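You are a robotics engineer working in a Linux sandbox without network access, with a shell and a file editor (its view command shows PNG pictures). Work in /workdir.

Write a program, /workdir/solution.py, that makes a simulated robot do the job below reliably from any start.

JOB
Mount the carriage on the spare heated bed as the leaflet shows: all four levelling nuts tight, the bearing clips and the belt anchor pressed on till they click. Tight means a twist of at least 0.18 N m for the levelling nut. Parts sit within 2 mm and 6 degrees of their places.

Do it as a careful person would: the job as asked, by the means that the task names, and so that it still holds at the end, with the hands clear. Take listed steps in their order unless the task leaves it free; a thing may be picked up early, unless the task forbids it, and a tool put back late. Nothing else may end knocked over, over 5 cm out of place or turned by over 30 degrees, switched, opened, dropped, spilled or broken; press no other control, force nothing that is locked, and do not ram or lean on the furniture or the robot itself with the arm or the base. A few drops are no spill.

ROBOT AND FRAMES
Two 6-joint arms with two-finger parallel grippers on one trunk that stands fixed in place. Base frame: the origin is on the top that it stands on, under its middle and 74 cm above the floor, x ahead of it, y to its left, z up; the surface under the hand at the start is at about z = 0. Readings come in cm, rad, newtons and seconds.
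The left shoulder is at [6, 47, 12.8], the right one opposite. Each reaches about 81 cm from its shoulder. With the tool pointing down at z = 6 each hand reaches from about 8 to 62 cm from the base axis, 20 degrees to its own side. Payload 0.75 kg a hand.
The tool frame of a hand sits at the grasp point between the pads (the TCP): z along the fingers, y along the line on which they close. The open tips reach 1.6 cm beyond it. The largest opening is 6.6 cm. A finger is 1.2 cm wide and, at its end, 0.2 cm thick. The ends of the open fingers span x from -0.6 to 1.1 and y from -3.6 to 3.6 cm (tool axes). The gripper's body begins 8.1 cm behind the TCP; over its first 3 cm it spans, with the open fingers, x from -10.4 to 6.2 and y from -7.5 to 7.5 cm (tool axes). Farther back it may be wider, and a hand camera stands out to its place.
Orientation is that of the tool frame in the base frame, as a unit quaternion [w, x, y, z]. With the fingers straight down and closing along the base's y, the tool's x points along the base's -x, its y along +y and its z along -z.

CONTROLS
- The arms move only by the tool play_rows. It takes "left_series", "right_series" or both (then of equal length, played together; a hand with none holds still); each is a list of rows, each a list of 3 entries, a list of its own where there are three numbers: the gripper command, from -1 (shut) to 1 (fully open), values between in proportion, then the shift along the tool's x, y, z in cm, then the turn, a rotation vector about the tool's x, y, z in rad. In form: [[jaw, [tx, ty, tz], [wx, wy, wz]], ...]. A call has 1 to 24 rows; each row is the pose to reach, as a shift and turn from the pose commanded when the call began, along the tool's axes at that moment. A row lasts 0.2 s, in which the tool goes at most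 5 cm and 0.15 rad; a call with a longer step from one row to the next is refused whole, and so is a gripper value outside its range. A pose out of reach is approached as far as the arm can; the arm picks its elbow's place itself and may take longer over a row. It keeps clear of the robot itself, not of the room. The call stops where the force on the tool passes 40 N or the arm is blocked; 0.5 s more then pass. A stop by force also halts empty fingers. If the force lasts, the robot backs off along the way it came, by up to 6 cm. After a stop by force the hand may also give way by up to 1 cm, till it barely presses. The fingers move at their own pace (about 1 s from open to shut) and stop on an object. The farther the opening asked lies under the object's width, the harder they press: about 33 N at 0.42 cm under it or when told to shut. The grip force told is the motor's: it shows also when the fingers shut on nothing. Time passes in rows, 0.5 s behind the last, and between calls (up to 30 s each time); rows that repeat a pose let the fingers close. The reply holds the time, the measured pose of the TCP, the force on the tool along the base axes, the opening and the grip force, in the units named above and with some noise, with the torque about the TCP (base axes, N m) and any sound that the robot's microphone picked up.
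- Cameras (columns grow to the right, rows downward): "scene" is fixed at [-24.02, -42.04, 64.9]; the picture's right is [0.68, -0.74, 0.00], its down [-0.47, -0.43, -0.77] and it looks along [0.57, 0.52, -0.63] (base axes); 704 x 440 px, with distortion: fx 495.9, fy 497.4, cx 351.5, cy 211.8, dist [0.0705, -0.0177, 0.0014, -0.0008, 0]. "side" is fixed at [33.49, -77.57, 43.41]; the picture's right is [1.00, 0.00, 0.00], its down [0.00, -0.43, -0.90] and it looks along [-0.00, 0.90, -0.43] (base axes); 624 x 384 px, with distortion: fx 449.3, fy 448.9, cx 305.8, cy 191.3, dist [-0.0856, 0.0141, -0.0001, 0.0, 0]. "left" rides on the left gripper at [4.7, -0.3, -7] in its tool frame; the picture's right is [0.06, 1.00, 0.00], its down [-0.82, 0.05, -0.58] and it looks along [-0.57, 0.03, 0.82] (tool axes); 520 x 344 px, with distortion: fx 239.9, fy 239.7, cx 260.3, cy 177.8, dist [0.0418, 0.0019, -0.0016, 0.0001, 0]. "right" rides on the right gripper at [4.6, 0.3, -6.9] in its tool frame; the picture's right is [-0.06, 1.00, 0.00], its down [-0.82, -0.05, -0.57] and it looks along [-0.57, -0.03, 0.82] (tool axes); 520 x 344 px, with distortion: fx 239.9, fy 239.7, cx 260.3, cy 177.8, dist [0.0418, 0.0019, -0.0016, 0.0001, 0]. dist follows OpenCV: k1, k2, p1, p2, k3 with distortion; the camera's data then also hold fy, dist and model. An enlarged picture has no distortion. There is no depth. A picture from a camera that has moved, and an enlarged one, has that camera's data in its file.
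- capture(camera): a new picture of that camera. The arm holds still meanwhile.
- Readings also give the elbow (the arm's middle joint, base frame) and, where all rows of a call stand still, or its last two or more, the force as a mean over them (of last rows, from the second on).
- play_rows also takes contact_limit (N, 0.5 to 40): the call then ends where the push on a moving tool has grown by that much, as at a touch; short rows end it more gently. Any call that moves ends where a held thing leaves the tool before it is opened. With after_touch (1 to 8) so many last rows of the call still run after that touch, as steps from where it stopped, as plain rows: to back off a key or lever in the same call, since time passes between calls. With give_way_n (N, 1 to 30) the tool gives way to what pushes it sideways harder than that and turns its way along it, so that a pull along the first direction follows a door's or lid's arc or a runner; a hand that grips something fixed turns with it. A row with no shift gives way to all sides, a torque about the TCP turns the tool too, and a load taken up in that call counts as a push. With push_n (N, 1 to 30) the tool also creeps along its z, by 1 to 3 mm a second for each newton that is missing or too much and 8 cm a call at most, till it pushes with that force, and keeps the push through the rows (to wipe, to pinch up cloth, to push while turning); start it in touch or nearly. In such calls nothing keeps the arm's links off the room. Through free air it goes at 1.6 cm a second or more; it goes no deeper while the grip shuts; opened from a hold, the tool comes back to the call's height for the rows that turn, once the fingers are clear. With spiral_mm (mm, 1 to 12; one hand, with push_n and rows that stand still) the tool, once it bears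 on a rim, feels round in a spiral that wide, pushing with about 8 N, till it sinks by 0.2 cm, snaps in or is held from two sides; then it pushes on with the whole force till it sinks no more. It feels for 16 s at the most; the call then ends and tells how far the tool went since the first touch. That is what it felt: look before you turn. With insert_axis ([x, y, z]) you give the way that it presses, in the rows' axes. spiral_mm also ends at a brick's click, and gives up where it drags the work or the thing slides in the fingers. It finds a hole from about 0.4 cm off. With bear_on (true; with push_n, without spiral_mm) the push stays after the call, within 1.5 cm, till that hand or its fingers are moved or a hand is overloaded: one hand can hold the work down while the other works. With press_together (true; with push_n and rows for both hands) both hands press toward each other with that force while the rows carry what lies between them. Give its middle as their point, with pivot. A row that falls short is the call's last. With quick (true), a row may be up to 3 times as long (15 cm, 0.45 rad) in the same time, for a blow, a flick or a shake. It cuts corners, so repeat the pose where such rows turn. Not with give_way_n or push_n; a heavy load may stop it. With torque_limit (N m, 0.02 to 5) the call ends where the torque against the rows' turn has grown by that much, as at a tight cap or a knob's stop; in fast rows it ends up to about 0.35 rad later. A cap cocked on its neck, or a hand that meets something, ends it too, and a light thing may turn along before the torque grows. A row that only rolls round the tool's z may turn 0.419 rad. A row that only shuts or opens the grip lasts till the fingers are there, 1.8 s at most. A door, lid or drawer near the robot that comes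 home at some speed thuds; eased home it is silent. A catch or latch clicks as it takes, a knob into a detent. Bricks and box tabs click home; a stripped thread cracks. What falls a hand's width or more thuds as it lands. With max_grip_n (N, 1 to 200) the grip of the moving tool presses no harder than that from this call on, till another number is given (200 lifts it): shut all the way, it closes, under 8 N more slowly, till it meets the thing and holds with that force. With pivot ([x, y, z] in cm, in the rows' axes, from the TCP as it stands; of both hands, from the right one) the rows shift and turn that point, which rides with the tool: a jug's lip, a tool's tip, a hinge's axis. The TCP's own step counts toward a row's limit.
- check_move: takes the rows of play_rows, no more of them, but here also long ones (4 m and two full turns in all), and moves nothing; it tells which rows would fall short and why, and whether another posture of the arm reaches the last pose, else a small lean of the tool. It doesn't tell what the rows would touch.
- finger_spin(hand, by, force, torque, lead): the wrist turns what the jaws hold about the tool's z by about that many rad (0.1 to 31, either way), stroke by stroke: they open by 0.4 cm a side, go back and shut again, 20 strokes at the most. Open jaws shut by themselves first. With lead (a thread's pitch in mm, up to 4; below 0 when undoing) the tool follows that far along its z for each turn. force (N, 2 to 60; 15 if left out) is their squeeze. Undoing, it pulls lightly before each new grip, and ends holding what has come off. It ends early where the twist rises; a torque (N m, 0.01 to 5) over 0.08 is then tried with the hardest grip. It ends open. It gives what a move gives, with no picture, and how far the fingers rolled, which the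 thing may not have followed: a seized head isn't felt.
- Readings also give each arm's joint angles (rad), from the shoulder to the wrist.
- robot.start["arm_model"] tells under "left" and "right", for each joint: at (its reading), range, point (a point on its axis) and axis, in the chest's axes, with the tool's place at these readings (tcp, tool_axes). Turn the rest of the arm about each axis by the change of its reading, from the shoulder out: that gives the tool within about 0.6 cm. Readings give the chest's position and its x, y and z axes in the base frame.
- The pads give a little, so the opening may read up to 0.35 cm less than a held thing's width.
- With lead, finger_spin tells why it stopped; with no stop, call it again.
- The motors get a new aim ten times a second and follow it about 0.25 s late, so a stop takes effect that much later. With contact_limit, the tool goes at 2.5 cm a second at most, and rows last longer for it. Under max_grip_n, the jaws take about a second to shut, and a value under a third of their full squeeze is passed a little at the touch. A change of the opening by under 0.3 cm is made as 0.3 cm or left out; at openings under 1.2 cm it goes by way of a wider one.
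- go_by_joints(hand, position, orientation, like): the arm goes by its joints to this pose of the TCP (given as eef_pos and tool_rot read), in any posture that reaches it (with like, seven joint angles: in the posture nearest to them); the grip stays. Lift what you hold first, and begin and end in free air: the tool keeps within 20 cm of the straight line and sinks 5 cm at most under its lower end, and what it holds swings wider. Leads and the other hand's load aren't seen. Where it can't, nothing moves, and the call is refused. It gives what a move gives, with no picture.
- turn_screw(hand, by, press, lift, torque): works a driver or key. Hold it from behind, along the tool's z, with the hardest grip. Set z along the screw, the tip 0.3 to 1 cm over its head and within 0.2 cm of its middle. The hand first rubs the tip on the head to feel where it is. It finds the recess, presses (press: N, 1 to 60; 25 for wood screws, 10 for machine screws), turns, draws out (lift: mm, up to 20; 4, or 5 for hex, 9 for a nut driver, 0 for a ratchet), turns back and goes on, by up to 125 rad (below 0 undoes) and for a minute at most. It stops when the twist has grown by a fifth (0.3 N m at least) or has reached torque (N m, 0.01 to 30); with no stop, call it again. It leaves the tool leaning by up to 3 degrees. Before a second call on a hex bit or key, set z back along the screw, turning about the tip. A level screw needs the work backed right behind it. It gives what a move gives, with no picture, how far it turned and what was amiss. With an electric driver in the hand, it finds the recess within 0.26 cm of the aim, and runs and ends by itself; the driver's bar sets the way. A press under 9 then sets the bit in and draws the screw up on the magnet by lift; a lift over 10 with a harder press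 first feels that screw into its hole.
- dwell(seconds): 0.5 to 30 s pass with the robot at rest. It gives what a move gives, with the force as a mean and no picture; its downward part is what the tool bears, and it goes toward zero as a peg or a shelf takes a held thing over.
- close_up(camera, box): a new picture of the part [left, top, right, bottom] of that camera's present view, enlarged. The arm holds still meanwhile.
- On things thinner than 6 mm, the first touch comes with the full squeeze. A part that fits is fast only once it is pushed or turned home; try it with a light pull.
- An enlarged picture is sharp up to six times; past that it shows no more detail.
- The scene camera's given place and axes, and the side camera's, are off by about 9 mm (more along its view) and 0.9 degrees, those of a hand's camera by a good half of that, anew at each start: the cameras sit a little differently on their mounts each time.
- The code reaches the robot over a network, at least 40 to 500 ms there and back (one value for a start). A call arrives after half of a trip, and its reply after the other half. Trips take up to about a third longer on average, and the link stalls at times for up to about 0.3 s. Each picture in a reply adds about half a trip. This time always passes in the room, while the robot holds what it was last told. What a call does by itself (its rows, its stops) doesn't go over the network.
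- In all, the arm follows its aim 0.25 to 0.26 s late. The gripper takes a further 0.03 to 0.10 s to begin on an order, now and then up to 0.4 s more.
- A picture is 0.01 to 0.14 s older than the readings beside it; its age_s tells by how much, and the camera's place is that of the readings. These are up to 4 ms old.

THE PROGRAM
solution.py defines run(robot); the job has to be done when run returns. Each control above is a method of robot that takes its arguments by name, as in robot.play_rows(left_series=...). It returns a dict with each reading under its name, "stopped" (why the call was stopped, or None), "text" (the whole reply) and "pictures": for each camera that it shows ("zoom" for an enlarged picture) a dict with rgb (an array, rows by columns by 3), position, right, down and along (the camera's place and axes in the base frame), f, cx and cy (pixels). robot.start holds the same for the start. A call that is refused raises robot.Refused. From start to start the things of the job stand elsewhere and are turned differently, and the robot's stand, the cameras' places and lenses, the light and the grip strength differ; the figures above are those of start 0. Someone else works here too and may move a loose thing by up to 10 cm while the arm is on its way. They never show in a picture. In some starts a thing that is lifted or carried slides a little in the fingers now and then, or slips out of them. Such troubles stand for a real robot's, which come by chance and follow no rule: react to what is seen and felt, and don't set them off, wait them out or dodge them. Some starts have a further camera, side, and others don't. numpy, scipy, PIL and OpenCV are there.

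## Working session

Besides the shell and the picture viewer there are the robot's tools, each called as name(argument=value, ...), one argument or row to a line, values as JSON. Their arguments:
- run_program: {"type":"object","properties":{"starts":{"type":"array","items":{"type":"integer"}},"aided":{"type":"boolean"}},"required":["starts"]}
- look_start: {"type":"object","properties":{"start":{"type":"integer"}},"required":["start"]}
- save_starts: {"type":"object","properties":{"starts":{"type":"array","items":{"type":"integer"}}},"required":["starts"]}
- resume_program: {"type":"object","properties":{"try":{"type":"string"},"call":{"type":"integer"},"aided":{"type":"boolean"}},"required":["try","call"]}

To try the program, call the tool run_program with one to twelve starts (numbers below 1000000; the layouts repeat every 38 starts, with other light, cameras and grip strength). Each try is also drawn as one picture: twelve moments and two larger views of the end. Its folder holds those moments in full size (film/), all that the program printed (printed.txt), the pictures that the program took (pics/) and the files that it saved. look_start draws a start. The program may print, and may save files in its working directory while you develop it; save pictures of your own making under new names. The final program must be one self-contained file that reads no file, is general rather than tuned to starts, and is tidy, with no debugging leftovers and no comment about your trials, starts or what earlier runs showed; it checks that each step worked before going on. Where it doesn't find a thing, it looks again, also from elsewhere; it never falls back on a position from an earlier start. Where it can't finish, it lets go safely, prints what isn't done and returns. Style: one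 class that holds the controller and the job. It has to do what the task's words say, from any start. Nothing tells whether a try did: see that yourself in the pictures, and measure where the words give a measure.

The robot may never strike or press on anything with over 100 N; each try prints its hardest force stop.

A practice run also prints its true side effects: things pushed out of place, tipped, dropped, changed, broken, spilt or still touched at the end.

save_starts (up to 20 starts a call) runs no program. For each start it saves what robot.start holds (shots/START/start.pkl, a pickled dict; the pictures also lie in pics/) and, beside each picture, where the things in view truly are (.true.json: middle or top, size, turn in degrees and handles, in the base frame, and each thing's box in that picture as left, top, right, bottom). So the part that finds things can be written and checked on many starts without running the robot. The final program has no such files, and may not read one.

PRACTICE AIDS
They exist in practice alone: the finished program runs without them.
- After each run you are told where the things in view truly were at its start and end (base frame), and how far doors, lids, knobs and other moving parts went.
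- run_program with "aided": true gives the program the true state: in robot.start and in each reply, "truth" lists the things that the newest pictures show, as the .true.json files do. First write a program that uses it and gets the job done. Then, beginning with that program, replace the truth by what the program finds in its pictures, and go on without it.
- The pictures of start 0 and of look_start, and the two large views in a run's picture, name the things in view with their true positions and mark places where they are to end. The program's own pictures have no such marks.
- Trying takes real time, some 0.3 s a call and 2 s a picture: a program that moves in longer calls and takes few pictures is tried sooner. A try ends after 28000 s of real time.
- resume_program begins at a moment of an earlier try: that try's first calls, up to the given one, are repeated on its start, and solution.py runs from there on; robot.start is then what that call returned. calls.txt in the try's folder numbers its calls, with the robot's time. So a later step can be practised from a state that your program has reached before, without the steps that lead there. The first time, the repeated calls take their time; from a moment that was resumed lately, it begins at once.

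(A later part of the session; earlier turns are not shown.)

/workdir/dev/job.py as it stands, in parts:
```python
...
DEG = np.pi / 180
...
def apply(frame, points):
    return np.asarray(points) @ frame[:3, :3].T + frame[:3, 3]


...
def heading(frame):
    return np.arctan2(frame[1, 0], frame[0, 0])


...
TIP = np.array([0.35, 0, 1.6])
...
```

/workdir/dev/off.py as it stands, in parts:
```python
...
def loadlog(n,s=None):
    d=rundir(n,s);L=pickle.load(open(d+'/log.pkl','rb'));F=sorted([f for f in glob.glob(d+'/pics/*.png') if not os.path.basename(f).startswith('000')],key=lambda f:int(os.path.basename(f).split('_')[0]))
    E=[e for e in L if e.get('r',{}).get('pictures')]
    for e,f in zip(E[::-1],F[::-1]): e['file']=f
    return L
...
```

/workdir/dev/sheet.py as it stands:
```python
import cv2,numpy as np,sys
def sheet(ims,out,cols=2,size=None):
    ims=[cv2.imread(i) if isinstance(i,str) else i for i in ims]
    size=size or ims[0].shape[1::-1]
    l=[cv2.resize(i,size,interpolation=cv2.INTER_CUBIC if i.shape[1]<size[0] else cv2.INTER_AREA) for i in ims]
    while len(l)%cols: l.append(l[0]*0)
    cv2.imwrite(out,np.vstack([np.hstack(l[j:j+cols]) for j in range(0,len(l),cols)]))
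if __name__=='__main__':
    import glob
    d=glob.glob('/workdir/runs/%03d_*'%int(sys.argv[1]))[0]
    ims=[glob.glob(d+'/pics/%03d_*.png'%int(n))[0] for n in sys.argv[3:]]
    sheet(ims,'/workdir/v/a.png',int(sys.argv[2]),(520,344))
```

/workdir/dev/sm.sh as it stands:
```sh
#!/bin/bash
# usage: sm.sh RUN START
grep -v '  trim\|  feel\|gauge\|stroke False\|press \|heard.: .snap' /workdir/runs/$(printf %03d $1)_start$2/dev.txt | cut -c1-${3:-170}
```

```bash
cd /workdir; cat dev/trailer.py dev/exp/common.py dev/exp/full.py; cat dev/off.py; cat dev/fs.py; dev/sm.sh 40 105 | tail -30; ls runs/040_start105 runs/040_start105/pics | tail -50
```

```text
import sys; sys.path.insert(0,'/workdir/dev')
import harness, copy, traceback
np.set_printoptions(precision=2,suppress=True,linewidth=200)
RESUME=None
class Dev(Assembler):
    def say(self,*a):
        with open('dev.txt','a') as f: print('[%d %.0fs]'%(self.robot.n,self.state['clock']),*a,file=f)
    def look(self,hand,*a,**k):
        v=super().look(hand,*a,**k);v.n=self.robot.n
        self.robot.note('look',hand=hand,pose=v.pose,tool=v.tool,joints=v.joints,width=self.width(hand),wood=v.wood,bed=self.bed);return v
    def follow(self,hand,path,**k):
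        q0=self.joints(hand);c0=self.arms[hand].command.copy();r=super().follow(hand,path,**k);h=self.arms[hand].held
        self.robot.note('follow',hand=hand,q0=q0,c0=c0,path=np.array(path),q=self.joints(hand),c=self.arms[hand].command.copy(),held=h and h.kind)
        return r
    def call(self,control,**k):
        r=super().call(control,**k)
        x={k:v for k,v in r.items() if v and not k.startswith(('left_','right_','chest','pictures','truth','text','clock','stopped in','stops so','hardest')) and 'joints allow' not in k}
        if x and 'torque grew' not in str(x): self.say('NOTE',control,str(x)[:250])
        return r
    def snapshot(self,name):
        pickle_state={k:v for k,v in vars(self).items() if k not in('robot','state')}
        harness.pickle.dump((self.robot.n,pickle_state),open('snap_%s.pkl'%name,'wb'))
    def restore(self,path):
        n,st=harness.pickle.load(open(path,'rb'));vars(self).update(st)
        for p in self.parts+self.mounted+[a.held for a in self.arms.values()]:
            if p is not None and p.kind=='carriage': p.rest=CARRIAGE
            if p is not None and p.kind in RESTS: p.rest=min(RESTS[p.kind],key=lambda r:np.abs(r.frame[:3,:3]-p.rest.frame[:3,:3]).sum())
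        self.robot.n=n
_ts=track_shape
def track_shape(view,body,*a,**k):
    f=_ts(view,body,*a,**k)
    JOB.robot.note('fit',view=getattr(view,'n',None),pose=f.pose,score=f.score,count=f.count,edges=getattr(f,'edges',None));return f
def run(robot):
    global JOB
    robot=harness.Logged(robot)
    if RESUME: JOB=job=Dev.__new__(Dev);job.robot=robot;job.state=robot.start;job.restore(RESUME)
    else: JOB=job=Dev(robot)
    try: experiment(job)
    except Exception: traceback.print_exc(file=sys.stdout)
    finally:
        robot.save();print('press',job.state.get('hardest press of base, trunk or arm so far'),'stops',job.state.get('stops so far'))
def setup(j):
    for h in SIDE: j.resync(h)
    for h in SIDE: j.park(h)
    j.find_bed();V=[]
    for h in SIDE:
        j.calibrate(h);j.adjust();V+=j.survey(h)
        if h=='left': c=j.find_carriage()
    j.take_stock(V)
    j.say(j.bed[:3,3],j.far_edge[20:160:5]);j.say([(p.kind,*p.pose[:2,3].round(1).tolist()) for p in j.parts])
    j.snapshot('cal')
def experiment(j):
    j.work()
import sys,os,glob,pickle,json; os.chdir('/workdir'); sys.path.insert(0,'/workdir/dev')
from job import *
from sheet import sheet
np.set_printoptions(precision=2,suppress=True,linewidth=200)
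def rundir(n,s=None): return glob.glob('/workdir/runs/%03d_start%s*'%(n,'' if s is None else s))[0] if s is None else '/workdir/runs/%03d_start%d'%(n,s)
def loadlog(n,s=None):
    d=rundir(n,s);L=pickle.load(open(d+'/log.pkl','rb'));F=sorted([f for f in glob.glob(d+'/pics/*.png') if not os.path.basename(f).startswith('000')],key=lambda f:int(os.path.basename(f).split('_')[0]))
    E=[e for e in L if e.get('r',{}).get('pictures')]
    for e,f in zip(E[::-1],F[::-1]): e['file']=f
    return L
def picture(d,e):
    (c,p),=e['r']['pictures'].items();p=dict(p);p['rgb']=cv2.imread(e['file'])[...,::-1];return p
def views(n,s=None,only=None):
    d=rundir(n,s);L=loadlog(n,s);out=[]
    for a,b in zip(L,L[1:]):
        if b.get('tag')=='look' and (only is None or b['n'] in only):
            v=make_view(picture(d,a),b['wood']);v.pose,v.tool,v.joints,v.n,v.hand,v.bed,v.width=b['pose'],b['tool'],b['joints'],b['n'],b['hand'],b['bed'],b['width']
            hulls=[(hull+(0,b['width']/2,0))*(1,side,1) for hull in FINGER_HULLS for side in(-1,1)]
            v.free=1-silhouette(v,v.tool,hulls,3);out.append(v)
    return out
def show(v,k=1,mask=True):
    im=cv2.resize(v.image[...,::-1],None,fx=k,fy=k,interpolation=cv2.INTER_CUBIC).clip(0,255);im=(255*(im/255.)**.8).astype(np.uint8)
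    if mask: cv2.drawContours(im,cv2.findContours(cv2.resize(v.free,None,fx=k,fy=k,interpolation=0),1,1)[0],-1,(255,255,0),1)
    return im
def dots(im,v,fit,k):
    if fit.count:
        r=edge_errors(v,fit.pose,fit.edges)
        for p,e in zip(project(v,fit.pose,fit.edges.points),r): cv2.circle(im,tuple(np.round(((p+.5)*k-.5)*16).astype(int)),16,(0,255,0) if abs(e)<max(1,v.focal[0]/500) else (255,0,255),-1,cv2.LINE_AA,4)
def hueim(v):
    hue_mask(v,'wood');c=np.array([(90,130,170),(120,0,255),(0,0,130),(0,255,255),(0,130,255),(255,0,0),(230,230,230),(0,0,0)],np.uint8)
    return c[v.hues]*v.free[...,None]
def truth(s):
    d={}
    for c in('scene','side','left','right'):
        for t in json.load(open(f'/workdir/shots/{s%38}/pics/000_{c}.true.json'))['things']: d[t['name'],tuple(t['centre'])]=t
    return list(d.values())
def fitsheet(n,s,calls,cols=2,k=1.5,out='/workdir/v/a.png',draw=True):
    L=loadlog(n,s);ims=[]
    for v in views(n,s,calls):
        im=show(v,k,False)
        for e in L:
            if draw and e.get('tag')=='fit' and e['view']==v.n: dots(im,v,Record(**e),k)
        cv2.putText(im,'%d '%v.n+' '.join('%.2f/%d'%(e['score'],e['count']) for e in L if e.get('tag')=='fit' and e['view']==v.n)[:70],(5,20),0,.6,(255,255,255),2)
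        ims.append(im)
    sheet(ims,out,cols)
def wire(im,v,frame,solids,k,col=(0,255,0)):
    for base,way,m in solids:
        for ring in (base,base+way):
            P=np.concatenate([np.linspace(a,b,6) for a,b in zip(ring,np.roll(ring,-1,0))])
            cv2.polylines(im,[np.round(((project(v,frame,P)+.5)*k-.5)*16).astype(np.int32)],True,col,1,cv2.LINE_AA,4)
def mock(bed,V=None):
    j=Assembler.__new__(Assembler);j.say=print;j.bed=bed;j.parts=[];j.mounted=[];j.far_edge=np.full(len(GRID),bed[0,3]+18)
    j.arms={h:Record(errors=np.zeros(len(ARM_SPREAD)),command=None,opening=6.6,held=None,fingers=None,sightings=[]) for h in SIDE}
    if V: j.take_stock(V)
    return j
from off import *
a=sys.argv;n,s=int(a[1]),int(a[2]);calls=[int(x) for x in a[3].split(',')] if len(a)>3 else None
if calls is None: print([(e['n'],e['hand'][0]) for e in loadlog(n,s) if e.get('tag')=='look'])
else: fitsheet(n,s,calls,int(a[4]) if len(a)>4 else 2,float(a[5]) if len(a)>5 else 1.3,draw=len(a)<7)
[907 1448s] picked bearing [ 55.83 -13.14   0.1 ] [0.36 0.01 2.34] 1.38 right (-10, 90) [0. 0. 0.]
[936 1495s] picked bearing [18.   -0.04 -0.06] [ 0.18 -0.11  2.14] 2.3 left (0, 0) [0. 0. 0.]
[952 1517s] stop 0.08 [0. 0.] [-0.05  0.05 -0.08]
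[956 1521s] sight bearing 1.00/56 [ 0.24  0.21 -0.05  0.24 -0.   -0.05]
[956 1521s] misfit bearing 0.74/172 [ 0.05  0.03 -0.01  0.51  0.3   0.07]
[956 1521s] == fitted bearing
[969 1546s] picked bearing [8.36 0.58 0.03] [-0.08 -0.07  2.52] 1.38 right (20, 270) [0. 0. 0.]
[1001 1595s] picked bearing [17.68 -0.02 -0.07] [ 0.21 -0.15  2.45] 2.3 left (0, 180) [0. 0. 0.]
[1018 1618s] stop 0.06 [0. 0.] [-0.01 -0.02 -0.06]
[1022 1622s] sight bearing 1.00/60 [ 0.06  0.03 -0.01 -0.62  0.   -0.04]
[1022 1622s] misfit bearing 0.72/178 [-0.04 -0.02  0.01 -0.71 -0.13  0.1 ]
[1022 1622s] == fitted bearing
[1036 1644s] picked clip [26.09  0.08 -0.11] [ 0.34 -0.05  2.34] 2.79 left (0, 270) [0. 0. 0.]
[1059 1678s] stop 0.47 [0. 0.] [ 0.04 -0.01 -0.47]
[1068 1688s] stop 0.45 [ 0.   -0.04] [ 0.03 -0.03 -0.45]
[1085 1708s] stop 0.48 [ 0.   -0.04] [ 0.03 -0.02 -0.48]
[1097 1722s] stop 0.21 [ 0.   -0.06] [-0.07 -0.03 -0.21]
[1105 1732s] == fitted clip
[1123 1764s] missed 1.36 2.88
[1202 1899s] Traceback (most recent call last):
  File "solution.py", line 1720, in work
    self.mount_part(kind, seat)
    ~~~~~~~~~~~~~~~^^^^^^^^^^^^
  File "solution.py", line 1674, in mount_part
    if self.fit_part(self.fetch(kind, seat), seat):
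                     ~~~~~~~~~~^^^^^^^^^^^^
  File "solution.py", line 1456, in fetch
    raise RuntimeError(f"no {kind} could be picked up")
RuntimeError: no clip could be picked up

786_zoom.json
786_zoom.png
794_zoom.json
794_zoom.png
801_zoom.json
801_zoom.png
820_zoom.json
820_zoom.png
822_zoom.json
822_zoom.png
836_left.json
836_left.png
839_left.json
839_left.png
840_zoom.json
840_zoom.png
848_left.json
848_left.png
849_zoom.json
849_zoom.png
861_zoom.json
861_zoom.png
867_zoom.json
867_zoom.png
869_zoom.json
869_zoom.png
893_zoom.json
893_zoom.png
895_zoom.json
895_zoom.png
909_left.json
909_left.png
912_left.json
912_left.png
913_zoom.json
913_zoom.png
928_zoom.json
928_zoom.png
934_zoom.json
934_zoom.png
936_zoom.json
936_zoom.png
963_zoom.json
963_zoom.png
965_zoom.json
965_zoom.png
988_zoom.json
988_zoom.png
990_zoom.json
990_zoom.png
```

```bash
cd /workdir/dev; python fs.py 40 105; python fs.py 40 105 1113,1115,1129,1132,1136,1139 3 1.0
```

```text
[(5, 'l'), (7, 'l'), (8, 'l'), (10, 'l'), (12, 'l'), (14, 'l'), (19, 'l'), (21, 'l'), (23, 'l'), (25, 'l'), (27, 'l'), (29, 'l'), (31, 'l'), (35, 'l'), (37, 'l'), (41, 'l'), (44, 'r'), (45, 'r'), (47, 'r'), (49, 'r'), (51, 'r'), (56, 'r'), (58, 'r'), (60, 'r'), (62, 'r'), (65, 'r'), (67, 'r'), (69, 'r'), (71, 'r'), (73, 'r'), (78, 'l'), (80, 'l'), (96, 'l'), (99, 'l'), (100, 'l'), (109, 'l'), (114, 'l'), (116, 'l'), (130, 'l'), (133, 'l'), (134, 'l'), (143, 'l'), (149, 'r'), (151, 'r'), (163, 'r'), (166, 'r'), (167, 'r'), (183, 'r'), (190, 'l'), (192, 'l'), (203, 'l'), (206, 'l'), (207, 'l'), (216, 'l'), (217, 'l'), (228, 'l'), (232, 'l'), (234, 'l'), (251, 'l'), (254, 'l'), (273, 'l'), (277, 'l'), (279, 'l'), (296, 'l'), (299, 'l'), (300, 'l'), (322, 'l'), (332, 'l'), (338, 'l'), (346, 'l'), (354, 'l'), (360,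 'l'), (370, 'l'), (376, 'l'), (388, 'l'), (413, 'l'), (415, 'l'), (425, 'l'), (428, 'l'), (429, 'l'), (450, 'l'), (460, 'l'), (466, 'l'), (474, 'l'), (479, 'l'), (488, 'l'), (493, 'l'), (502, 'l'), (526, 'r'), (528, 'r'), (542, 'r'), (545, 'r'), (546, 'r'), (573, 'l'), (584, 'l'), (590, 'l'), (596, 'l'), (603, 'l'), (610, 'l'), (618, 'l'), (629, 'l'), (651, 'l'), (653, 'l'), (665, 'l'), (668, 'l'), (669, 'l'), (694, 'l'), (703, 'l'), (708, 'l'), (717, 'l'), (723, 'l'), (728, 'l'), (736, 'l'), (743, 'l'), (761, 'l'), (763, 'l'), (777, 'l'), (780, 'l'), (781, 'l'), (789, 'l'), (790, 'l'), (801, 'l'), (807, 'r'), (809, 'r'), (833, 'l'), (835, 'l'), (848, 'l'), (851, 'l'), (852, 'l'), (867, 'l'), (873, 'r'), (875, 'r'), (901, 'r'), (903, 'r'), (926, 'l'), (928, 'l'), (942, 'l'), (945, 'l'), (946, 'l'), (956, 'l'), (963, 'r'), (965, 'r'), (988, 'l'), (990, 'l'), (1007, 'l'), (1010, 'l'), (1011, 'l'), (1022, 'l'), (1026, 'l'), (1028, 'l'), (1043, 'l'), (1046, 'l'), (1047, 'l'), (1062, 'l'), (1063, 'l'), (1071, 'l'), (1072, 'l'), (1088, 'l'), (1089, 'l'), (1113, 'r'), (1115, 'r'), (1129, 'r'), (1132, 'r'), (1136, 'r'), (1139, 'r'), (1143, 'r'), (1146, 'r'), (1150, 'r'), (1153, 'r'), (1157, 'r'), (1160, 'r'), (1164, 'r'), (1167, 'r'), (1171, 'r'), (1174, 'r'), (1178, 'r'), (1181, 'r'), (1185, 'r'), (1188, 'r'), (1192, 'r'), (1195, 'r'), (1199, 'r'), (1202, 'r')]
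```

View /workdir/v/a.png

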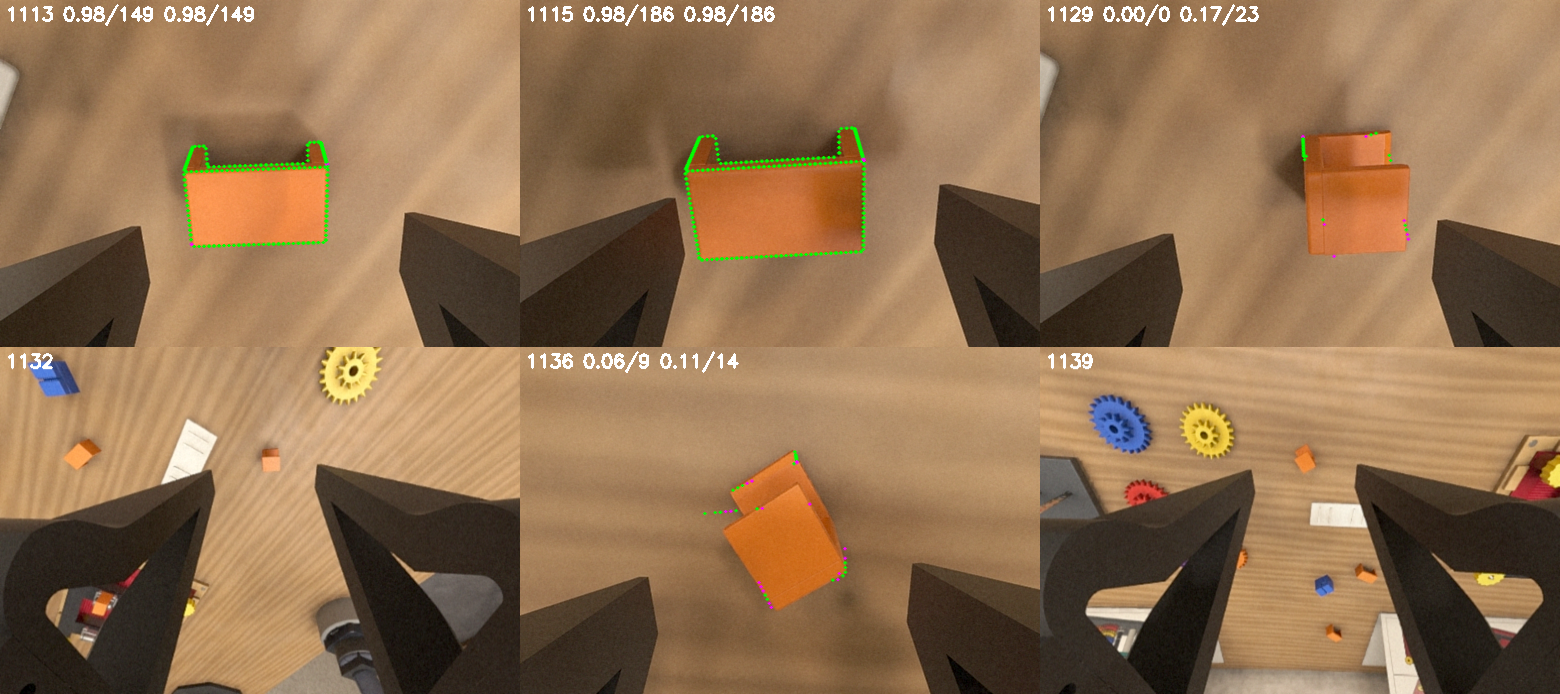

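```bash
cd /workdir/dev; grep -A0 '^\[11[012]' ../runs/040_start105/dev.txt | cut -c1-200; cat > g.py <<'E'
from off import *
n,s,a,b=map(int,sys.argv[1:5]);L=loadlog(n,s)
for e in L:
    if 'r' in e and a<=e['n']<=b:
        r=e['r'];k=e.get('k',e.get('args',{}))
        hand=sys.argv[5]
        print(e['n'],e.get('c',e.get('name')),r.get('clock'),r.get(hand+'_eef_pos'),r.get(hand+'_wrist_force'),r.get(hand+'_gripper_width'),r.get(hand+'_gripper_force'),np.array(r.get(hand+'_joint angles',[0])),r.get('stopped'),r.get('heard'))
E
python g.py 40 105 1112 1127 right; cat harness.py
```

```text
[1100 1726s] press 22 [37.72 13.17  3.3 ] [1.9, -1.9, 20.2] 0
[1101 1727s] NOTE play_rows {'heard': 'snap'}
[1101 1727s] press 27 [37.77 13.15  3.23] [-1.1, 1.0, 19.4] 1
[1105 1732s] == fitted clip
[1117 1757s]   trim [-0.    0.02  0.1 ]
[1119 1759s]   feel 0.21 0.13 [ 28.88 -17.52] [0.5, -0.9, 1.7]
[1120 1760s]   feel 0.07 0.14 [ 28.86 -17.53] [-1.0, 0.7, 2.2]
[1121 1761s]   feel -0.07 0.11 [ 28.82 -17.59] [1.1, 0.3, 3.0]
[1123 1764s] missed 1.36 2.88
1112 play_rows 1751.9 [28.28, -18.41, 6.54] [1.7, 0.4, 2.7] 4.17 0.1 [ 0.87  0.16  0.    1.93  0.08  1.07 -1.25] None None
1113 close_up None None None None None [0] None None
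1114 play_rows 1753.7 [27.98, -18.19, 3.96] [0.7, 0.6, 2.4] 4.17 0.1 [ 0.88  0.21  0.    1.97  0.08  1.   -1.23] None None
1115 close_up None None None None None [0] None None
1116 play_rows 1755.5 [28.54, -17.95, 2.94] [1.4, 0.4, 2.1] 4.17 0.1 [ 0.87  0.23  0.    1.98  0.08  0.94 -1.23] None None
1117 play_rows 1756.7 [28.47, -17.95, 2.73] [2.3, 2.7, 0.1] 4.17 0.1 [ 0.88  0.23  0.    1.98  0.08  0.93 -1.23] None None
1118 play_rows 1758.1 [28.41, -17.99, 2.74] [-0.1, -1.3, 0.5] 4.17 0.0 [ 0.88  0.23  0.    1.98  0.08  0.93 -1.23] None None
1119 play_rows 1759.1 [28.4, -18.0, 2.72] [0.5, -0.9, 1.7] 4.17 0.1 [ 0.88  0.23  0.    1.98  0.08  0.93 -1.23] None None
1120 play_rows 1760.1 [28.38, -18.0, 2.58] [-1.0, 0.7, 2.2] 4.17 0.0 [ 0.88  0.24  0.    1.98  0.08  0.93 -1.23] None None
1121 play_rows 1761.1 [28.34, -18.06, 2.44] [1.1, 0.3, 3.0] 4.17 0.1 [ 0.88  0.24  0.    1.98  0.08  0.93 -1.23] None None
1122 play_rows 1762.3 [28.35, -18.1, 2.42] [1.4, 0.6, -0.8] 4.17 0.0 [ 0.88  0.24  0.    1.98  0.08  0.93 -1.23] None None
1123 play_rows 1763.7 [28.33, -18.07, 2.42] [1.9, 1.4, 0.8] 1.36 30.3 [ 0.88  0.24  0.    1.98  0.08  0.93 -1.23] None None
1124 play_rows 1764.7 [28.34, -18.1, 2.42] [1.5, -0.9, -0.8] 2.36 0.1 [ 0.88  0.24  0.    1.98  0.08  0.93 -1.23] None None
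1125 play_rows 1766.5 [28.15, -18.15, 6.2] [0.3, -0.2, -4.2] 2.36 0.0 [ 0.88  0.17  0.    1.93  0.07  1.06 -1.23] None None
1126 play_rows 1768.2 [27.95, -18.12, 9.86] [-1.0, -1.7, -3.9] 4.17 0.0 [ 0.88  0.11  0.    1.88  0.08  1.18 -1.23] None None
1127 play_rows 1769.4 [28.16, -17.83, 10.34] [-4.7, -4.4, -0.7] 4.17 0.1 [ 0.88  0.12  0.    1.85  0.08  1.2  -1.23] None None
import pickle, time, numpy as np
class Logged:
    def __init__(s,robot):
        s._r=robot;s.start=robot.start;s.Refused=robot.Refused;s.log=[];s.n=0;s.t0=time.time()
    def __getattr__(s,name):
        f=getattr(s._r,name)
        def g(**kw):
            try: r=f(**kw)
            except s.Refused as e:
                s.log.append(dict(n=s.n,name=name,kw=kw,refused=str(e)));raise
            s.n+=1
            rr={k:v for k,v in r.items() if k!='pictures'}
            rr['pictures']={c:{k:v for k,v in p.items() if k!='rgb'} for c,p in r.get('pictures',{}).items()}
            s.log.append(dict(n=s.n,name=name,kw=kw,r=rr,t=time.time()-s.t0));return r
        return g
    def note(s,tag,**kw): s.log.append(dict(n=s.n,name='note',tag=tag,**kw))
    def save(s): pickle.dump(s.log,open('log.pkl','wb'))
```

```bash
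cd /workdir/dev; cat > t1.py <<'E'
from off import *
L=loadlog(40,105)
for e in L:
    if 1112<=e['n']<=1137:
        if e.get('tag')=='fit': print(e['n'],'fit',e['pose'][:3,3],heading(e['pose'])/DEG,e['score'])
        if e.get('tag')=='look': print(e['n'],'look tool',e['tool'][:3,3],apply(e['tool'],TIP),e['tool'][:3,1],e['tool'][:3,2])
        if 'r' in e and e['n'] in(1122,1123): print(e['kw'],e['r']['text'])
E
python t1.py; grep -n "clip" ../runs/040_start105/*.txt | grep -v dev.txt | head; ls ../runs/040_start105
```

```text
1113 look tool [ 28.65 -17.75   6.44] [ 28.86 -18.04   4.84] [-0.81 -0.59 -0.  ] [ 0.01 -0.   -1.  ]
1113 fit [ 28.84 -17.51  -0.09] 34.96450403552773 0.9802631578947368
1113 fit [ 28.84 -17.51  -0.09] 34.96431169406822 0.9802631578947368
1115 look tool [ 28.29 -17.5    3.83] [ 28.49 -17.79   2.24] [-0.82 -0.57  0.  ] [-0. -0. -1.]
1115 fit [ 28.86 -17.48  -0.08] 35.046872375804206 0.9841269841269841
1115 fit [ 28.86 -17.48  -0.08] 35.045781749879175 0.9841269841269841
{'right_series': [[0.2666666666666666, [-0.05599534857278954, -0.020423854596771207, -0.241825067757782], [0.007021176498620447, -0.0021384467602493184, -0.0009695998282392037]], [0.2666666666666666, [-0.11147934369487089, -0.03927710871626999, -0.4837536932387856], [0.014038625485884674, -0.00429053068164184, -0.0019360417132087534]], [0.2666666666666666, [-0.16644638542274137, -0.056562249562151834, -0.725775237727019], [0.02105232479406545, -0.006456249355220732, -0.002899321173215525]]]} clock: 1762.3
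left_eef_pos: [34.24, 46.99, 20.04]
left_tool_rot: [0.01, -0.013, 1.0, 0.007]
left_wrist_force: [2.3, -0.1, -0.6]
left_wrist_torque: [0.0, -0.06, 0.03]
left_gripper_width: 3.77
left_gripper_force: 0.0
left_joint angles: [0.01, -0.26, 0.0, 1.941, -0.014, 1.443, 0.037]
left_elbow: [4.02, 47.0, 43.29]
right_eef_pos: [28.35, -18.1, 2.42]
right_tool_rot: [0.001, 0.856, -0.517, -0.032]
right_wrist_force: [1.4, 0.6, -0.8]
right_wrist_torque: [0.02, 0.0, -0.05]
right_gripper_width: 4.17
right_gripper_force: 0.0
right_joint angles: [0.878, 0.239, 0.0, 1.983, 0.079, 0.934, -1.225]
right_elbow: [14.22, -37.12, 40.51]
right joints allow a turn about the tool's z of: [4.189, -1.745]
chest position: [-0.02, 0.02, 12.81]
chest axes: [[1.0, 0.0, 0.0], [0.0, 1.0, 0.0], [0.0, 0.0, 1.0]]
{'right_series': [[-1.0, [3.552713678800501e-15, -3.552713678800501e-15, 8.881784197001252e-16], [1.1965411028769923e-18, 3.891200904352385e-18, -4.159974592493136e-17]], [-1.0, [3.552713678800501e-15, -3.552713678800501e-15, 8.881784197001252e-16], [1.1965411028769923e-18, 3.891200904352385e-18, -4.159974592493136e-17]]]} clock: 1763.7
left_eef_pos: [34.24, 46.99, 20.05]
left_tool_rot: [0.01, -0.013, 1.0, 0.007]
left_wrist_force: [3.6, -0.3, -0.4]
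left_mean force: [2.28, -0.1, -0.32]
left_wrist_torque: [0.02, -0.07, 0.0]
left_gripper_width: 3.77
left_gripper_force: 0.1
left_joint angles: [0.01, -0.26, 0.0, 1.941, -0.014, 1.443, 0.037]
left_elbow: [4.02, 47.0, 43.29]
right_eef_pos: [28.33, -18.07, 2.42]
right_tool_rot: [0.001, 0.856, -0.517, -0.033]
right_wrist_force: [1.9, 1.4, 0.8]
right_mean force: [1.54, 1.29, 0.15]
right_wrist_torque: [-0.05, 0.02, 0.03]
right_gripper_width: 1.36
right_gripper_force: 30.3
right_joint angles: [0.878, 0.239, 0.0, 1.983, 0.08, 0.932, -1.225]
right_elbow: [14.22, -37.12, 40.51]
right joints allow a turn about the tool's z of: [4.189, -1.745]
chest position: [-0.02, 0.02, 12.81]
chest axes: [[1.0, 0.0, 0.0], [0.0, 1.0, 0.0], [0.0, 0.0, 1.0]]
1129 look tool [ 28.72 -17.31   6.41] [ 28.92 -17.6    4.82] [-0.82 -0.57  0.  ] [ 0. -0. -1.]
1129 fit [ 28.86 -17.48  -0.08] 35.046872375804206 0
1129 fit [ 27.68 -17.92  -0.08] 139.83465963944846 0.17037037037037037
1132 look tool [ 31.58 -21.82  20.67] [ 31.79 -22.12  19.07] [-0.82 -0.57  0.  ] [ 0.   -0.01 -1.  ]
1136 look tool [ 28.54 -18.23   6.39] [ 28.19 -18.26   4.79] [-0.11  0.99  0.  ] [ 0.  0. -1.]
1136 fit [ 28.38 -18.33   0.  ] 98.50187084299964 0.057692307692307696
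1136 fit [ 28.35 -18.1    0.01] 28.109539243730506 0.1111111111111111
../runs/040_start105/printed.txt:1:Not done: no clip could be picked up. Still to be mounted: {'clip': 3, 'anchor': 1}
calls.txt
dev.txt
film
film.png
log.pkl
pics
printed.txt
solution.py
```

```bash
cd /workdir/dev; grep '^\[1[01][0-9][0-9]' ../runs/040_start94/dev.txt | tail -32| cut -c1-200; python fs.py 40 94 1084,1086,1106,1108,1126,1128 3 1.0;  grep '^\[2[23][0-9] ' ../runs/040_start94/dev.txt | cut -c1-250
```

```text
[1056 1789s]   feel -0.07 0.00 [ 23.43 -19.65] [-0.6, -0.8, 0.4]
[1058 1792s] picked bearing [ 23.53 -19.66   0.  ] [ 0.45 -0.29  2.3 ] 2.27 right (-10, 180) [0. 0. 0.]
[1063 1802s] gauge 0.89 0.82/172 [ 0.25  0.14  0.1  -0.27 -0.22 -0.12] [0.49 0.   2.35] [-10.27   0.46]
[1066 1805s] gauge 0.91 0.78/169 [ 0.16  0.14 -0.04 -0.23 -0.1  -0.09] [ 0.47 -0.01  2.37] [-10.3    0.28]
[1067 1805s] gauge 0.90 0.64/121 [ 0.19  0.15 -0.02 -0.22 -0.09 -0.08] [0.47 0.   2.35] [-10.39   0.29]
[1067 1805s]   trim [ 0.47  0.05 -0.3 ]
[1068 1808s]   trim [-0.03 -0.1  -0.06]
[1069 1809s]   trim [ 0.12 -0.06 -0.08]
[1070 1811s]   trim [ 0.17  0.   -0.09]
[1071 1812s]   trim [ 0.    0.02 -0.14]
[1073 1815s]   feel 0.48 0.22 [32.65  2.63] [-1.8, -3.0, 1.5]
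[1074 1816s]   feel 0.22 0.21 [32.66  2.61] [-2.2, -4.5, 0.0]
[1075 1817s]   feel 0.08 0.32 [32.52  2.63] [-1.6, -1.6, 1.4]
[1076 1818s]   feel 0.03 0.41 [32.52  2.64] [-2.3, -3.0, 1.8]
[1076 1818s] stop 0.09 [0. 0.] [ 0.03  0.05 -0.1 ]
[1080 1823s] sight bearing 0.99/70 [ 0.17  0.19 -0.1  -1.21 -0.   -0.15]
[1080 1823s] misfit bearing 0.70/239 [-0.02  0.02 -0.03 -1.07  0.29 -0.09]
[1080 1823s] == fitted bearing
[1088 1836s]   trim [ 0.38 -0.07  0.03]
[1089 1838s]   trim [ 0.09 -0.04  0.08]
[1100 1854s] missed 0.0 1.505632437744217
[1110 1867s]   trim [0.31 0.13 0.  ]
[1111 1869s]   trim [ 0.06 -0.1  -0.22]
[1120 1882s] missed 0.0 1.505632437744217
[1130 1896s]   trim [ 0.29 -0.13 -0.34]
[1131 1897s]   trim [ 0.09 -0.02  0.17]
[1133 1900s]   feel 0.62 0.16 [ 60.56 -12.75] [-0.8, -0.1, 2.5]
[1134 1901s]   feel 0.24 0.00 [ 60.46 -12.81] [-6.7, -5.7, 0.6]
[1135 1902s]   feel 0.07 0.00 [ 60.45 -12.83] [-5.8, -5.7, 0.8]
[1136 1903s]   feel 0.08 0.13 [ 60.5  -12.79] [-0.1, -1.0, 1.7]
[1137 1904s]   feel -0.28 0.00 [ 60.44 -12.89] [-7.6, -5.5, 0.4]
[1149 1922s] missed 0.0 1.505632437744217
[226 397s]   trim [ 0.03 -0.16 -0.18]
[227 399s]   trim [ 0.02 -0.04 -0.17]
[229 401s]   feel 0.30 0.00 [16.16  3.53] [-1.1, 2.7, 1.5]
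[230 402s]   feel 0.19 0.04 [16.16  3.56] [0.3, 0.2, 2.4]
[231 404s]   feel -0.04 0.00 [16.15  3.59] [-0.1, 4.3, 1.5]
[233 406s] NOTE play_rows {'stopped': 'stopped in row 1 (left hand): the force on the tool passed its limit at 40 N (the readings are from after the stop); the commanded pose is now the measured one'}
[234 407s] picked spacer [16.16  3.53 -0.03] [ 0.26 -0.03  2.2 ] 1.3 left (0, 0) [0. 0. 0.]
[239 416s] gauge 0.71 0.96/43 [ 0.08  0.12  0.   -0.    0.04  0.13] [0.21 0.02 2.23] [ 0.22 -0.79]
```

View /workdir/v/a.png

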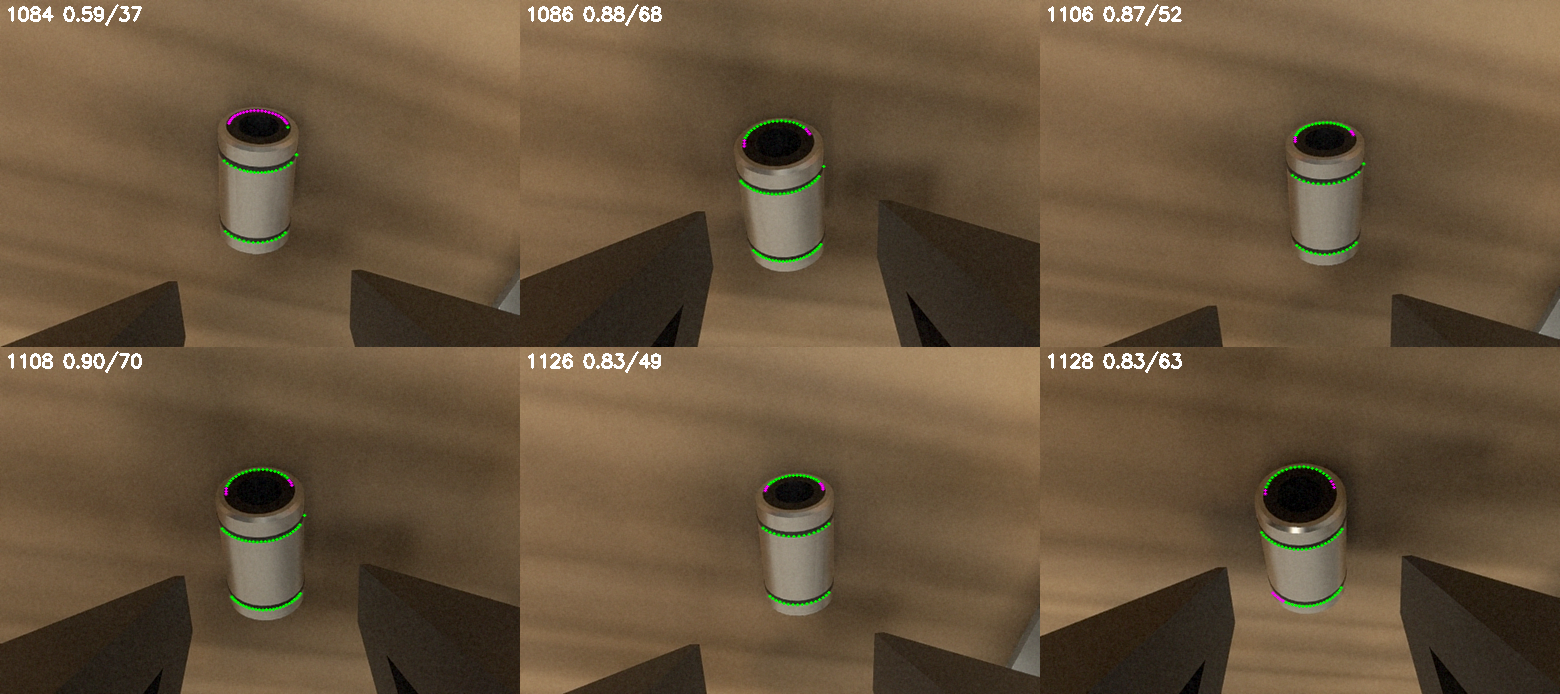

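```bash
cd /workdir/dev; python g.py 40 94 1086 1102 right;python g.py 40 94 1128 1151 right; python g.py 40 94 230 236 left; cat > t1.py <<'E'
from off import *
L=loadlog(40,94)
for e in L:
    if e['n'] in(1086,1108,1128):
        if e.get('tag')=='fit': print(e['n'],'fit',e['pose'][:3,3],heading(e['pose'])/DEG,e['score'])
        if e.get('tag')=='look': print(e['n'],'look tool',e['tool'][:3,3],apply(e['tool'],TIP),e['tool'][:3,1],e['tool'][:3,2])
E
python t1.py
```

```text
1086 close_up None None None None None [0] None None
1087 play_rows 1835.0 [59.27, -13.4, 2.4] [0.5, 0.9, 2.0] 2.78 0.1 [ 0.61  0.93  0.    0.79 -0.15  1.13  0.38] None None
1088 play_rows 1836.3 [59.1, -13.38, 2.11] [4.2, 1.8, -1.5] 2.78 0.0 [ 0.61  0.93  0.    0.8  -0.15  1.13  0.38] None None
1089 play_rows 1837.8 [59.34, -13.42, 1.93] [5.2, 3.4, 0.0] 2.78 0.1 [ 0.61  0.93  0.    0.81 -0.17  1.1   0.39] None None
1090 play_rows 1839.4 [59.4, -13.35, 3.0] [10.0, 6.6, -1.0] 2.78 0.1 [ 0.61  0.91  0.    0.81 -0.17  1.11  0.38] None None
1091 play_rows 1840.7 [59.2, -13.3, 2.66] [7.5, 4.6, 0.5] 2.78 0.0 [ 0.61  0.91  0.    0.83 -0.17  1.1   0.39] None None
1092 play_rows 1842.2 [59.03, -13.35, 2.47] [-6.5, -5.5, -0.6] 2.78 0.1 [ 0.61  0.91  0.    0.84 -0.17  1.1   0.39] None None
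1093 play_rows 1843.5 [58.79, -13.39, 2.04] [7.2, 4.7, 0.0] 2.78 0.1 [ 0.61  0.91  0.    0.85 -0.17  1.09  0.39] None None
1094 play_rows 1845.1 [58.76, -13.33, 2.44] [-0.3, -0.7, -3.7] 2.78 0.0 [ 0.62  0.9   0.    0.85 -0.17  1.1   0.39] None None
1095 play_rows 1846.4 [58.64, -13.36, 2.15] [2.2, 2.9, -0.9] 2.78 0.0 [ 0.62  0.9   0.    0.87 -0.17  1.09  0.39] None None
1096 play_rows 1848.1 [58.43, -13.26, 2.7] [4.0, 3.1, -1.8] 2.78 0.0 [ 0.62  0.89  0.    0.86 -0.17  1.1   0.39] None None
1097 play_rows 1849.5 [58.19, -13.34, 2.25] [7.1, 4.5, -0.9] 2.78 0.1 [ 0.62  0.89  0.    0.89 -0.17  1.09  0.39] None None
1098 play_rows 1851.0 [58.1, -13.32, 2.75] [3.4, 2.1, -2.0] 2.78 0.1 [ 0.62  0.88  0.    0.89 -0.17  1.1   0.39] None None
1099 play_rows 1852.3 [57.95, -13.37, 2.51] [1.6, 2.0, -1.0] 2.78 0.1 [ 0.62  0.87  0.    0.9  -0.17  1.09  0.39] None None
1100 play_rows 1853.8 [57.88, -13.25, 2.77] [1.8, 2.1, -0.9] 0.0 26.2 [ 0.62  0.87  0.    0.9  -0.17  1.09  0.39] None None
1101 play_rows 1855.2 [57.9, -13.28, 2.78] [4.7, 2.9, 0.2] 0.99 0.1 [ 0.62  0.87  0.    0.9  -0.17  1.09  0.4 ] None None
1102 play_rows 1857.3 [57.68, -13.37, 6.59] [0.1, -0.4, -2.0] 0.99 0.0 [ 0.62  0.83  0.    0.84 -0.16  1.19  0.38] None None
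1128 close_up None None None None None [0] None None
1129 play_rows 1894.2 [59.18, -12.57, 3.21] [8.5, 5.7, -1.7] 2.8 0.1 [ 0.65  0.81  0.    1.06 -0.31  0.83  0.56] None None
1130 play_rows 1895.5 [59.02, -12.53, 2.97] [2.3, 2.1, -1.3] 2.8 0.0 [ 0.65  0.8   0.    1.07 -0.3   0.83  0.56] None None
1131 play_rows 1897.2 [59.21, -12.63, 3.02] [4.2, 2.6, -0.8] 2.8 0.0 [ 0.65  0.8   0.    1.07 -0.33  0.82  0.59] None None
1132 play_rows 1898.8 [59.14, -12.67, 3.02] [-0.8, -0.7, 1.0] 2.8 0.1 [ 0.65  0.8   0.    1.07 -0.33  0.82  0.59] None None
1133 play_rows 1899.9 [59.19, -12.63, 3.03] [-0.8, -0.1, 2.5] 2.8 0.1 [ 0.65  0.8   0.    1.07 -0.34  0.82  0.59] None None
1134 play_rows 1901.0 [59.1, -12.68, 2.66] [-6.7, -5.7, 0.6] 2.8 0.1 [ 0.65  0.81  0.    1.07 -0.34  0.82  0.59] None None
1135 play_rows 1902.2 [59.1, -12.7, 2.49] [-5.8, -5.7, 0.8] 2.8 0.1 [ 0.65  0.81  0.    1.07 -0.34  0.82  0.59] None None
1136 play_rows 1903.3 [59.14, -12.66, 2.5] [-0.1, -1.0, 1.7] 2.8 0.1 [ 0.65  0.81  0.    1.07 -0.34  0.82  0.59] None None
1137 play_rows 1904.4 [59.09, -12.75, 2.15] [-7.6, -5.5, 0.4] 2.8 0.1 [ 0.65  0.82  0.    1.07 -0.34  0.83  0.59] None None
1138 play_rows 1905.7 [59.01, -12.69, 2.1] [4.9, 3.3, -0.1] 2.8 0.1 [ 0.65  0.82  0.    1.07 -0.34  0.82  0.59] None None
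1139 play_rows 1907.3 [58.84, -12.64, 2.06] [3.1, 3.3, -3.0] 2.8 0.0 [ 0.65  0.82  0.    1.07 -0.33  0.83  0.59] None None
1140 play_rows 1908.6 [58.78, -12.5, 2.11] [2.6, 2.4, 0.2] 2.8 0.1 [ 0.65  0.81  0.    1.08 -0.33  0.82  0.58] None None
1141 play_rows 1910.1 [58.65, -12.5, 2.07] [2.4, 1.7, -3.1] 2.8 0.1 [ 0.66  0.81  0.    1.08 -0.34  0.83  0.58] None None
1142 play_rows 1911.5 [58.6, -12.33, 2.12] [5.7, 3.8, -0.1] 2.8 0.1 [ 0.66  0.81  0.    1.08 -0.34  0.83  0.59] None None
1143 play_rows 1913.0 [58.48, -12.38, 2.16] [6.0, 4.5, -2.4] 2.8 0.0 [ 0.66  0.81  0.    1.08 -0.34  0.83  0.59] None None
1144 play_rows 1914.3 [58.37, -12.32, 2.09] [0.4, 1.0, -0.1] 2.8 0.3 [ 0.66  0.81  0.    1.08 -0.34  0.83  0.59] None None
1145 play_rows 1915.8 [58.27, -12.3, 2.06] [0.7, 0.6, -2.7] 2.8 0.2 [ 0.66  0.81  0.    1.08 -0.33  0.84  0.58] None None
1146 play_rows 1917.2 [58.18, -12.24, 1.94] [5.1, 4.3, 0.3] 2.8 0.0 [ 0.67  0.81  0.    1.09 -0.33  0.83  0.59] None None
1147 play_rows 1918.7 [58.03, -12.25, 2.11] [-0.2, -0.4, -3.4] 2.8 0.0 [ 0.67  0.81  0.    1.09 -0.34  0.84  0.59] None None
1148 play_rows 1920.0 [57.92, -12.17, 2.09] [2.9, 1.1, -0.9] 2.8 0.0 [ 0.67  0.81  0.    1.09 -0.33  0.84  0.58] None None
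1149 play_rows 1921.6 [57.92, -12.15, 2.13] [2.9, 0.6, -0.7] 0.0 25.4 [ 0.67  0.81  0.    1.09 -0.34  0.84  0.59] None None
1150 play_rows 1922.9 [57.9, -12.15, 2.12] [4.8, 3.6, 0.2] 0.99 0.1 [ 0.67  0.81  0.    1.09 -0.34  0.84  0.59] None None
1151 play_rows 1924.8 [57.69, -12.23, 5.67] [-0.3, 0.1, -3.9] 0.99 0.1 [ 0.67  0.76  0.    1.04 -0.31  0.94  0.55] None None
230 play_rows 402.4 [16.12, 4.2, 2.14] [0.3, 0.2, 2.4] 2.9 0.0 [ 1.37  0.46  0.    1.63 -0.09  1.08  0.03] None None
231 play_rows 403.6 [16.11, 4.23, 1.92] [-0.1, 4.3, 1.5] 2.9 0.1 [ 1.37  0.47  0.    1.63 -0.09  1.08  0.03] None None
232 play_rows 404.9 [16.13, 4.27, 1.89] [0.7, -2.8, 0.4] 2.9 0.1 [ 1.37  0.47  0.    1.63 -0.09  1.09  0.03] None None
233 play_rows 406.0 [16.1, 4.2, 1.95] [1.1, -1.6, 0.6] 1.3 33.1 [ 1.37  0.46  0.    1.63 -0.08  1.08  0.03] stopped in row 1 (left hand): the force on the tool passed its limit at 40 N (the readings are from after the stop); the commanded pose is now the measured one None
234 go_by_joints 407.0 [16.1, 4.24, 1.95] [-0.4, 3.5, -0.1] 1.3 33.1 [ 1.37  0.46  0.    1.63 -0.08  1.08  0.03] None None
235 play_rows 408.9 [16.14, 4.23, 4.77] [-1.1, 0.1, -3.3] 1.3 33.4 [ 1.37  0.43  0.    1.59 -0.08  1.17  0.03] None None
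236 play_rows 410.5 [16.14, 4.16, 9.66] [0.6, -0.2, -3.2] 1.3 32.8 [ 1.38  0.37  0.    1.51 -0.08  1.31  0.03] None None
1086 look tool [ 60.12 -13.59   3.78] [ 60.32 -13.55   2.16] [-0.22  0.98  0.  ] [ 0.33  0.07 -0.94]
1086 fit [ 60.69 -13.64   0.12] -77.29349278566404 0.8831168831168831
1108 look tool [ 60.17 -13.1    4.09] [ 60.38 -13.05   2.46] [-0.21  0.98  0.  ] [ 0.33  0.07 -0.94]
1108 fit [ 60.67 -13.14   0.12] -78.5768555407584 0.8974358974358975
1128 look tool [ 59.84 -12.79   3.63] [ 60.31 -12.7    2.06] [-0.2   0.98 -0.01] [ 0.48  0.09 -0.87]
1128 fit [ 60.61 -12.83   0.1 ] -79.38287714794335 0.8289473684210527
```

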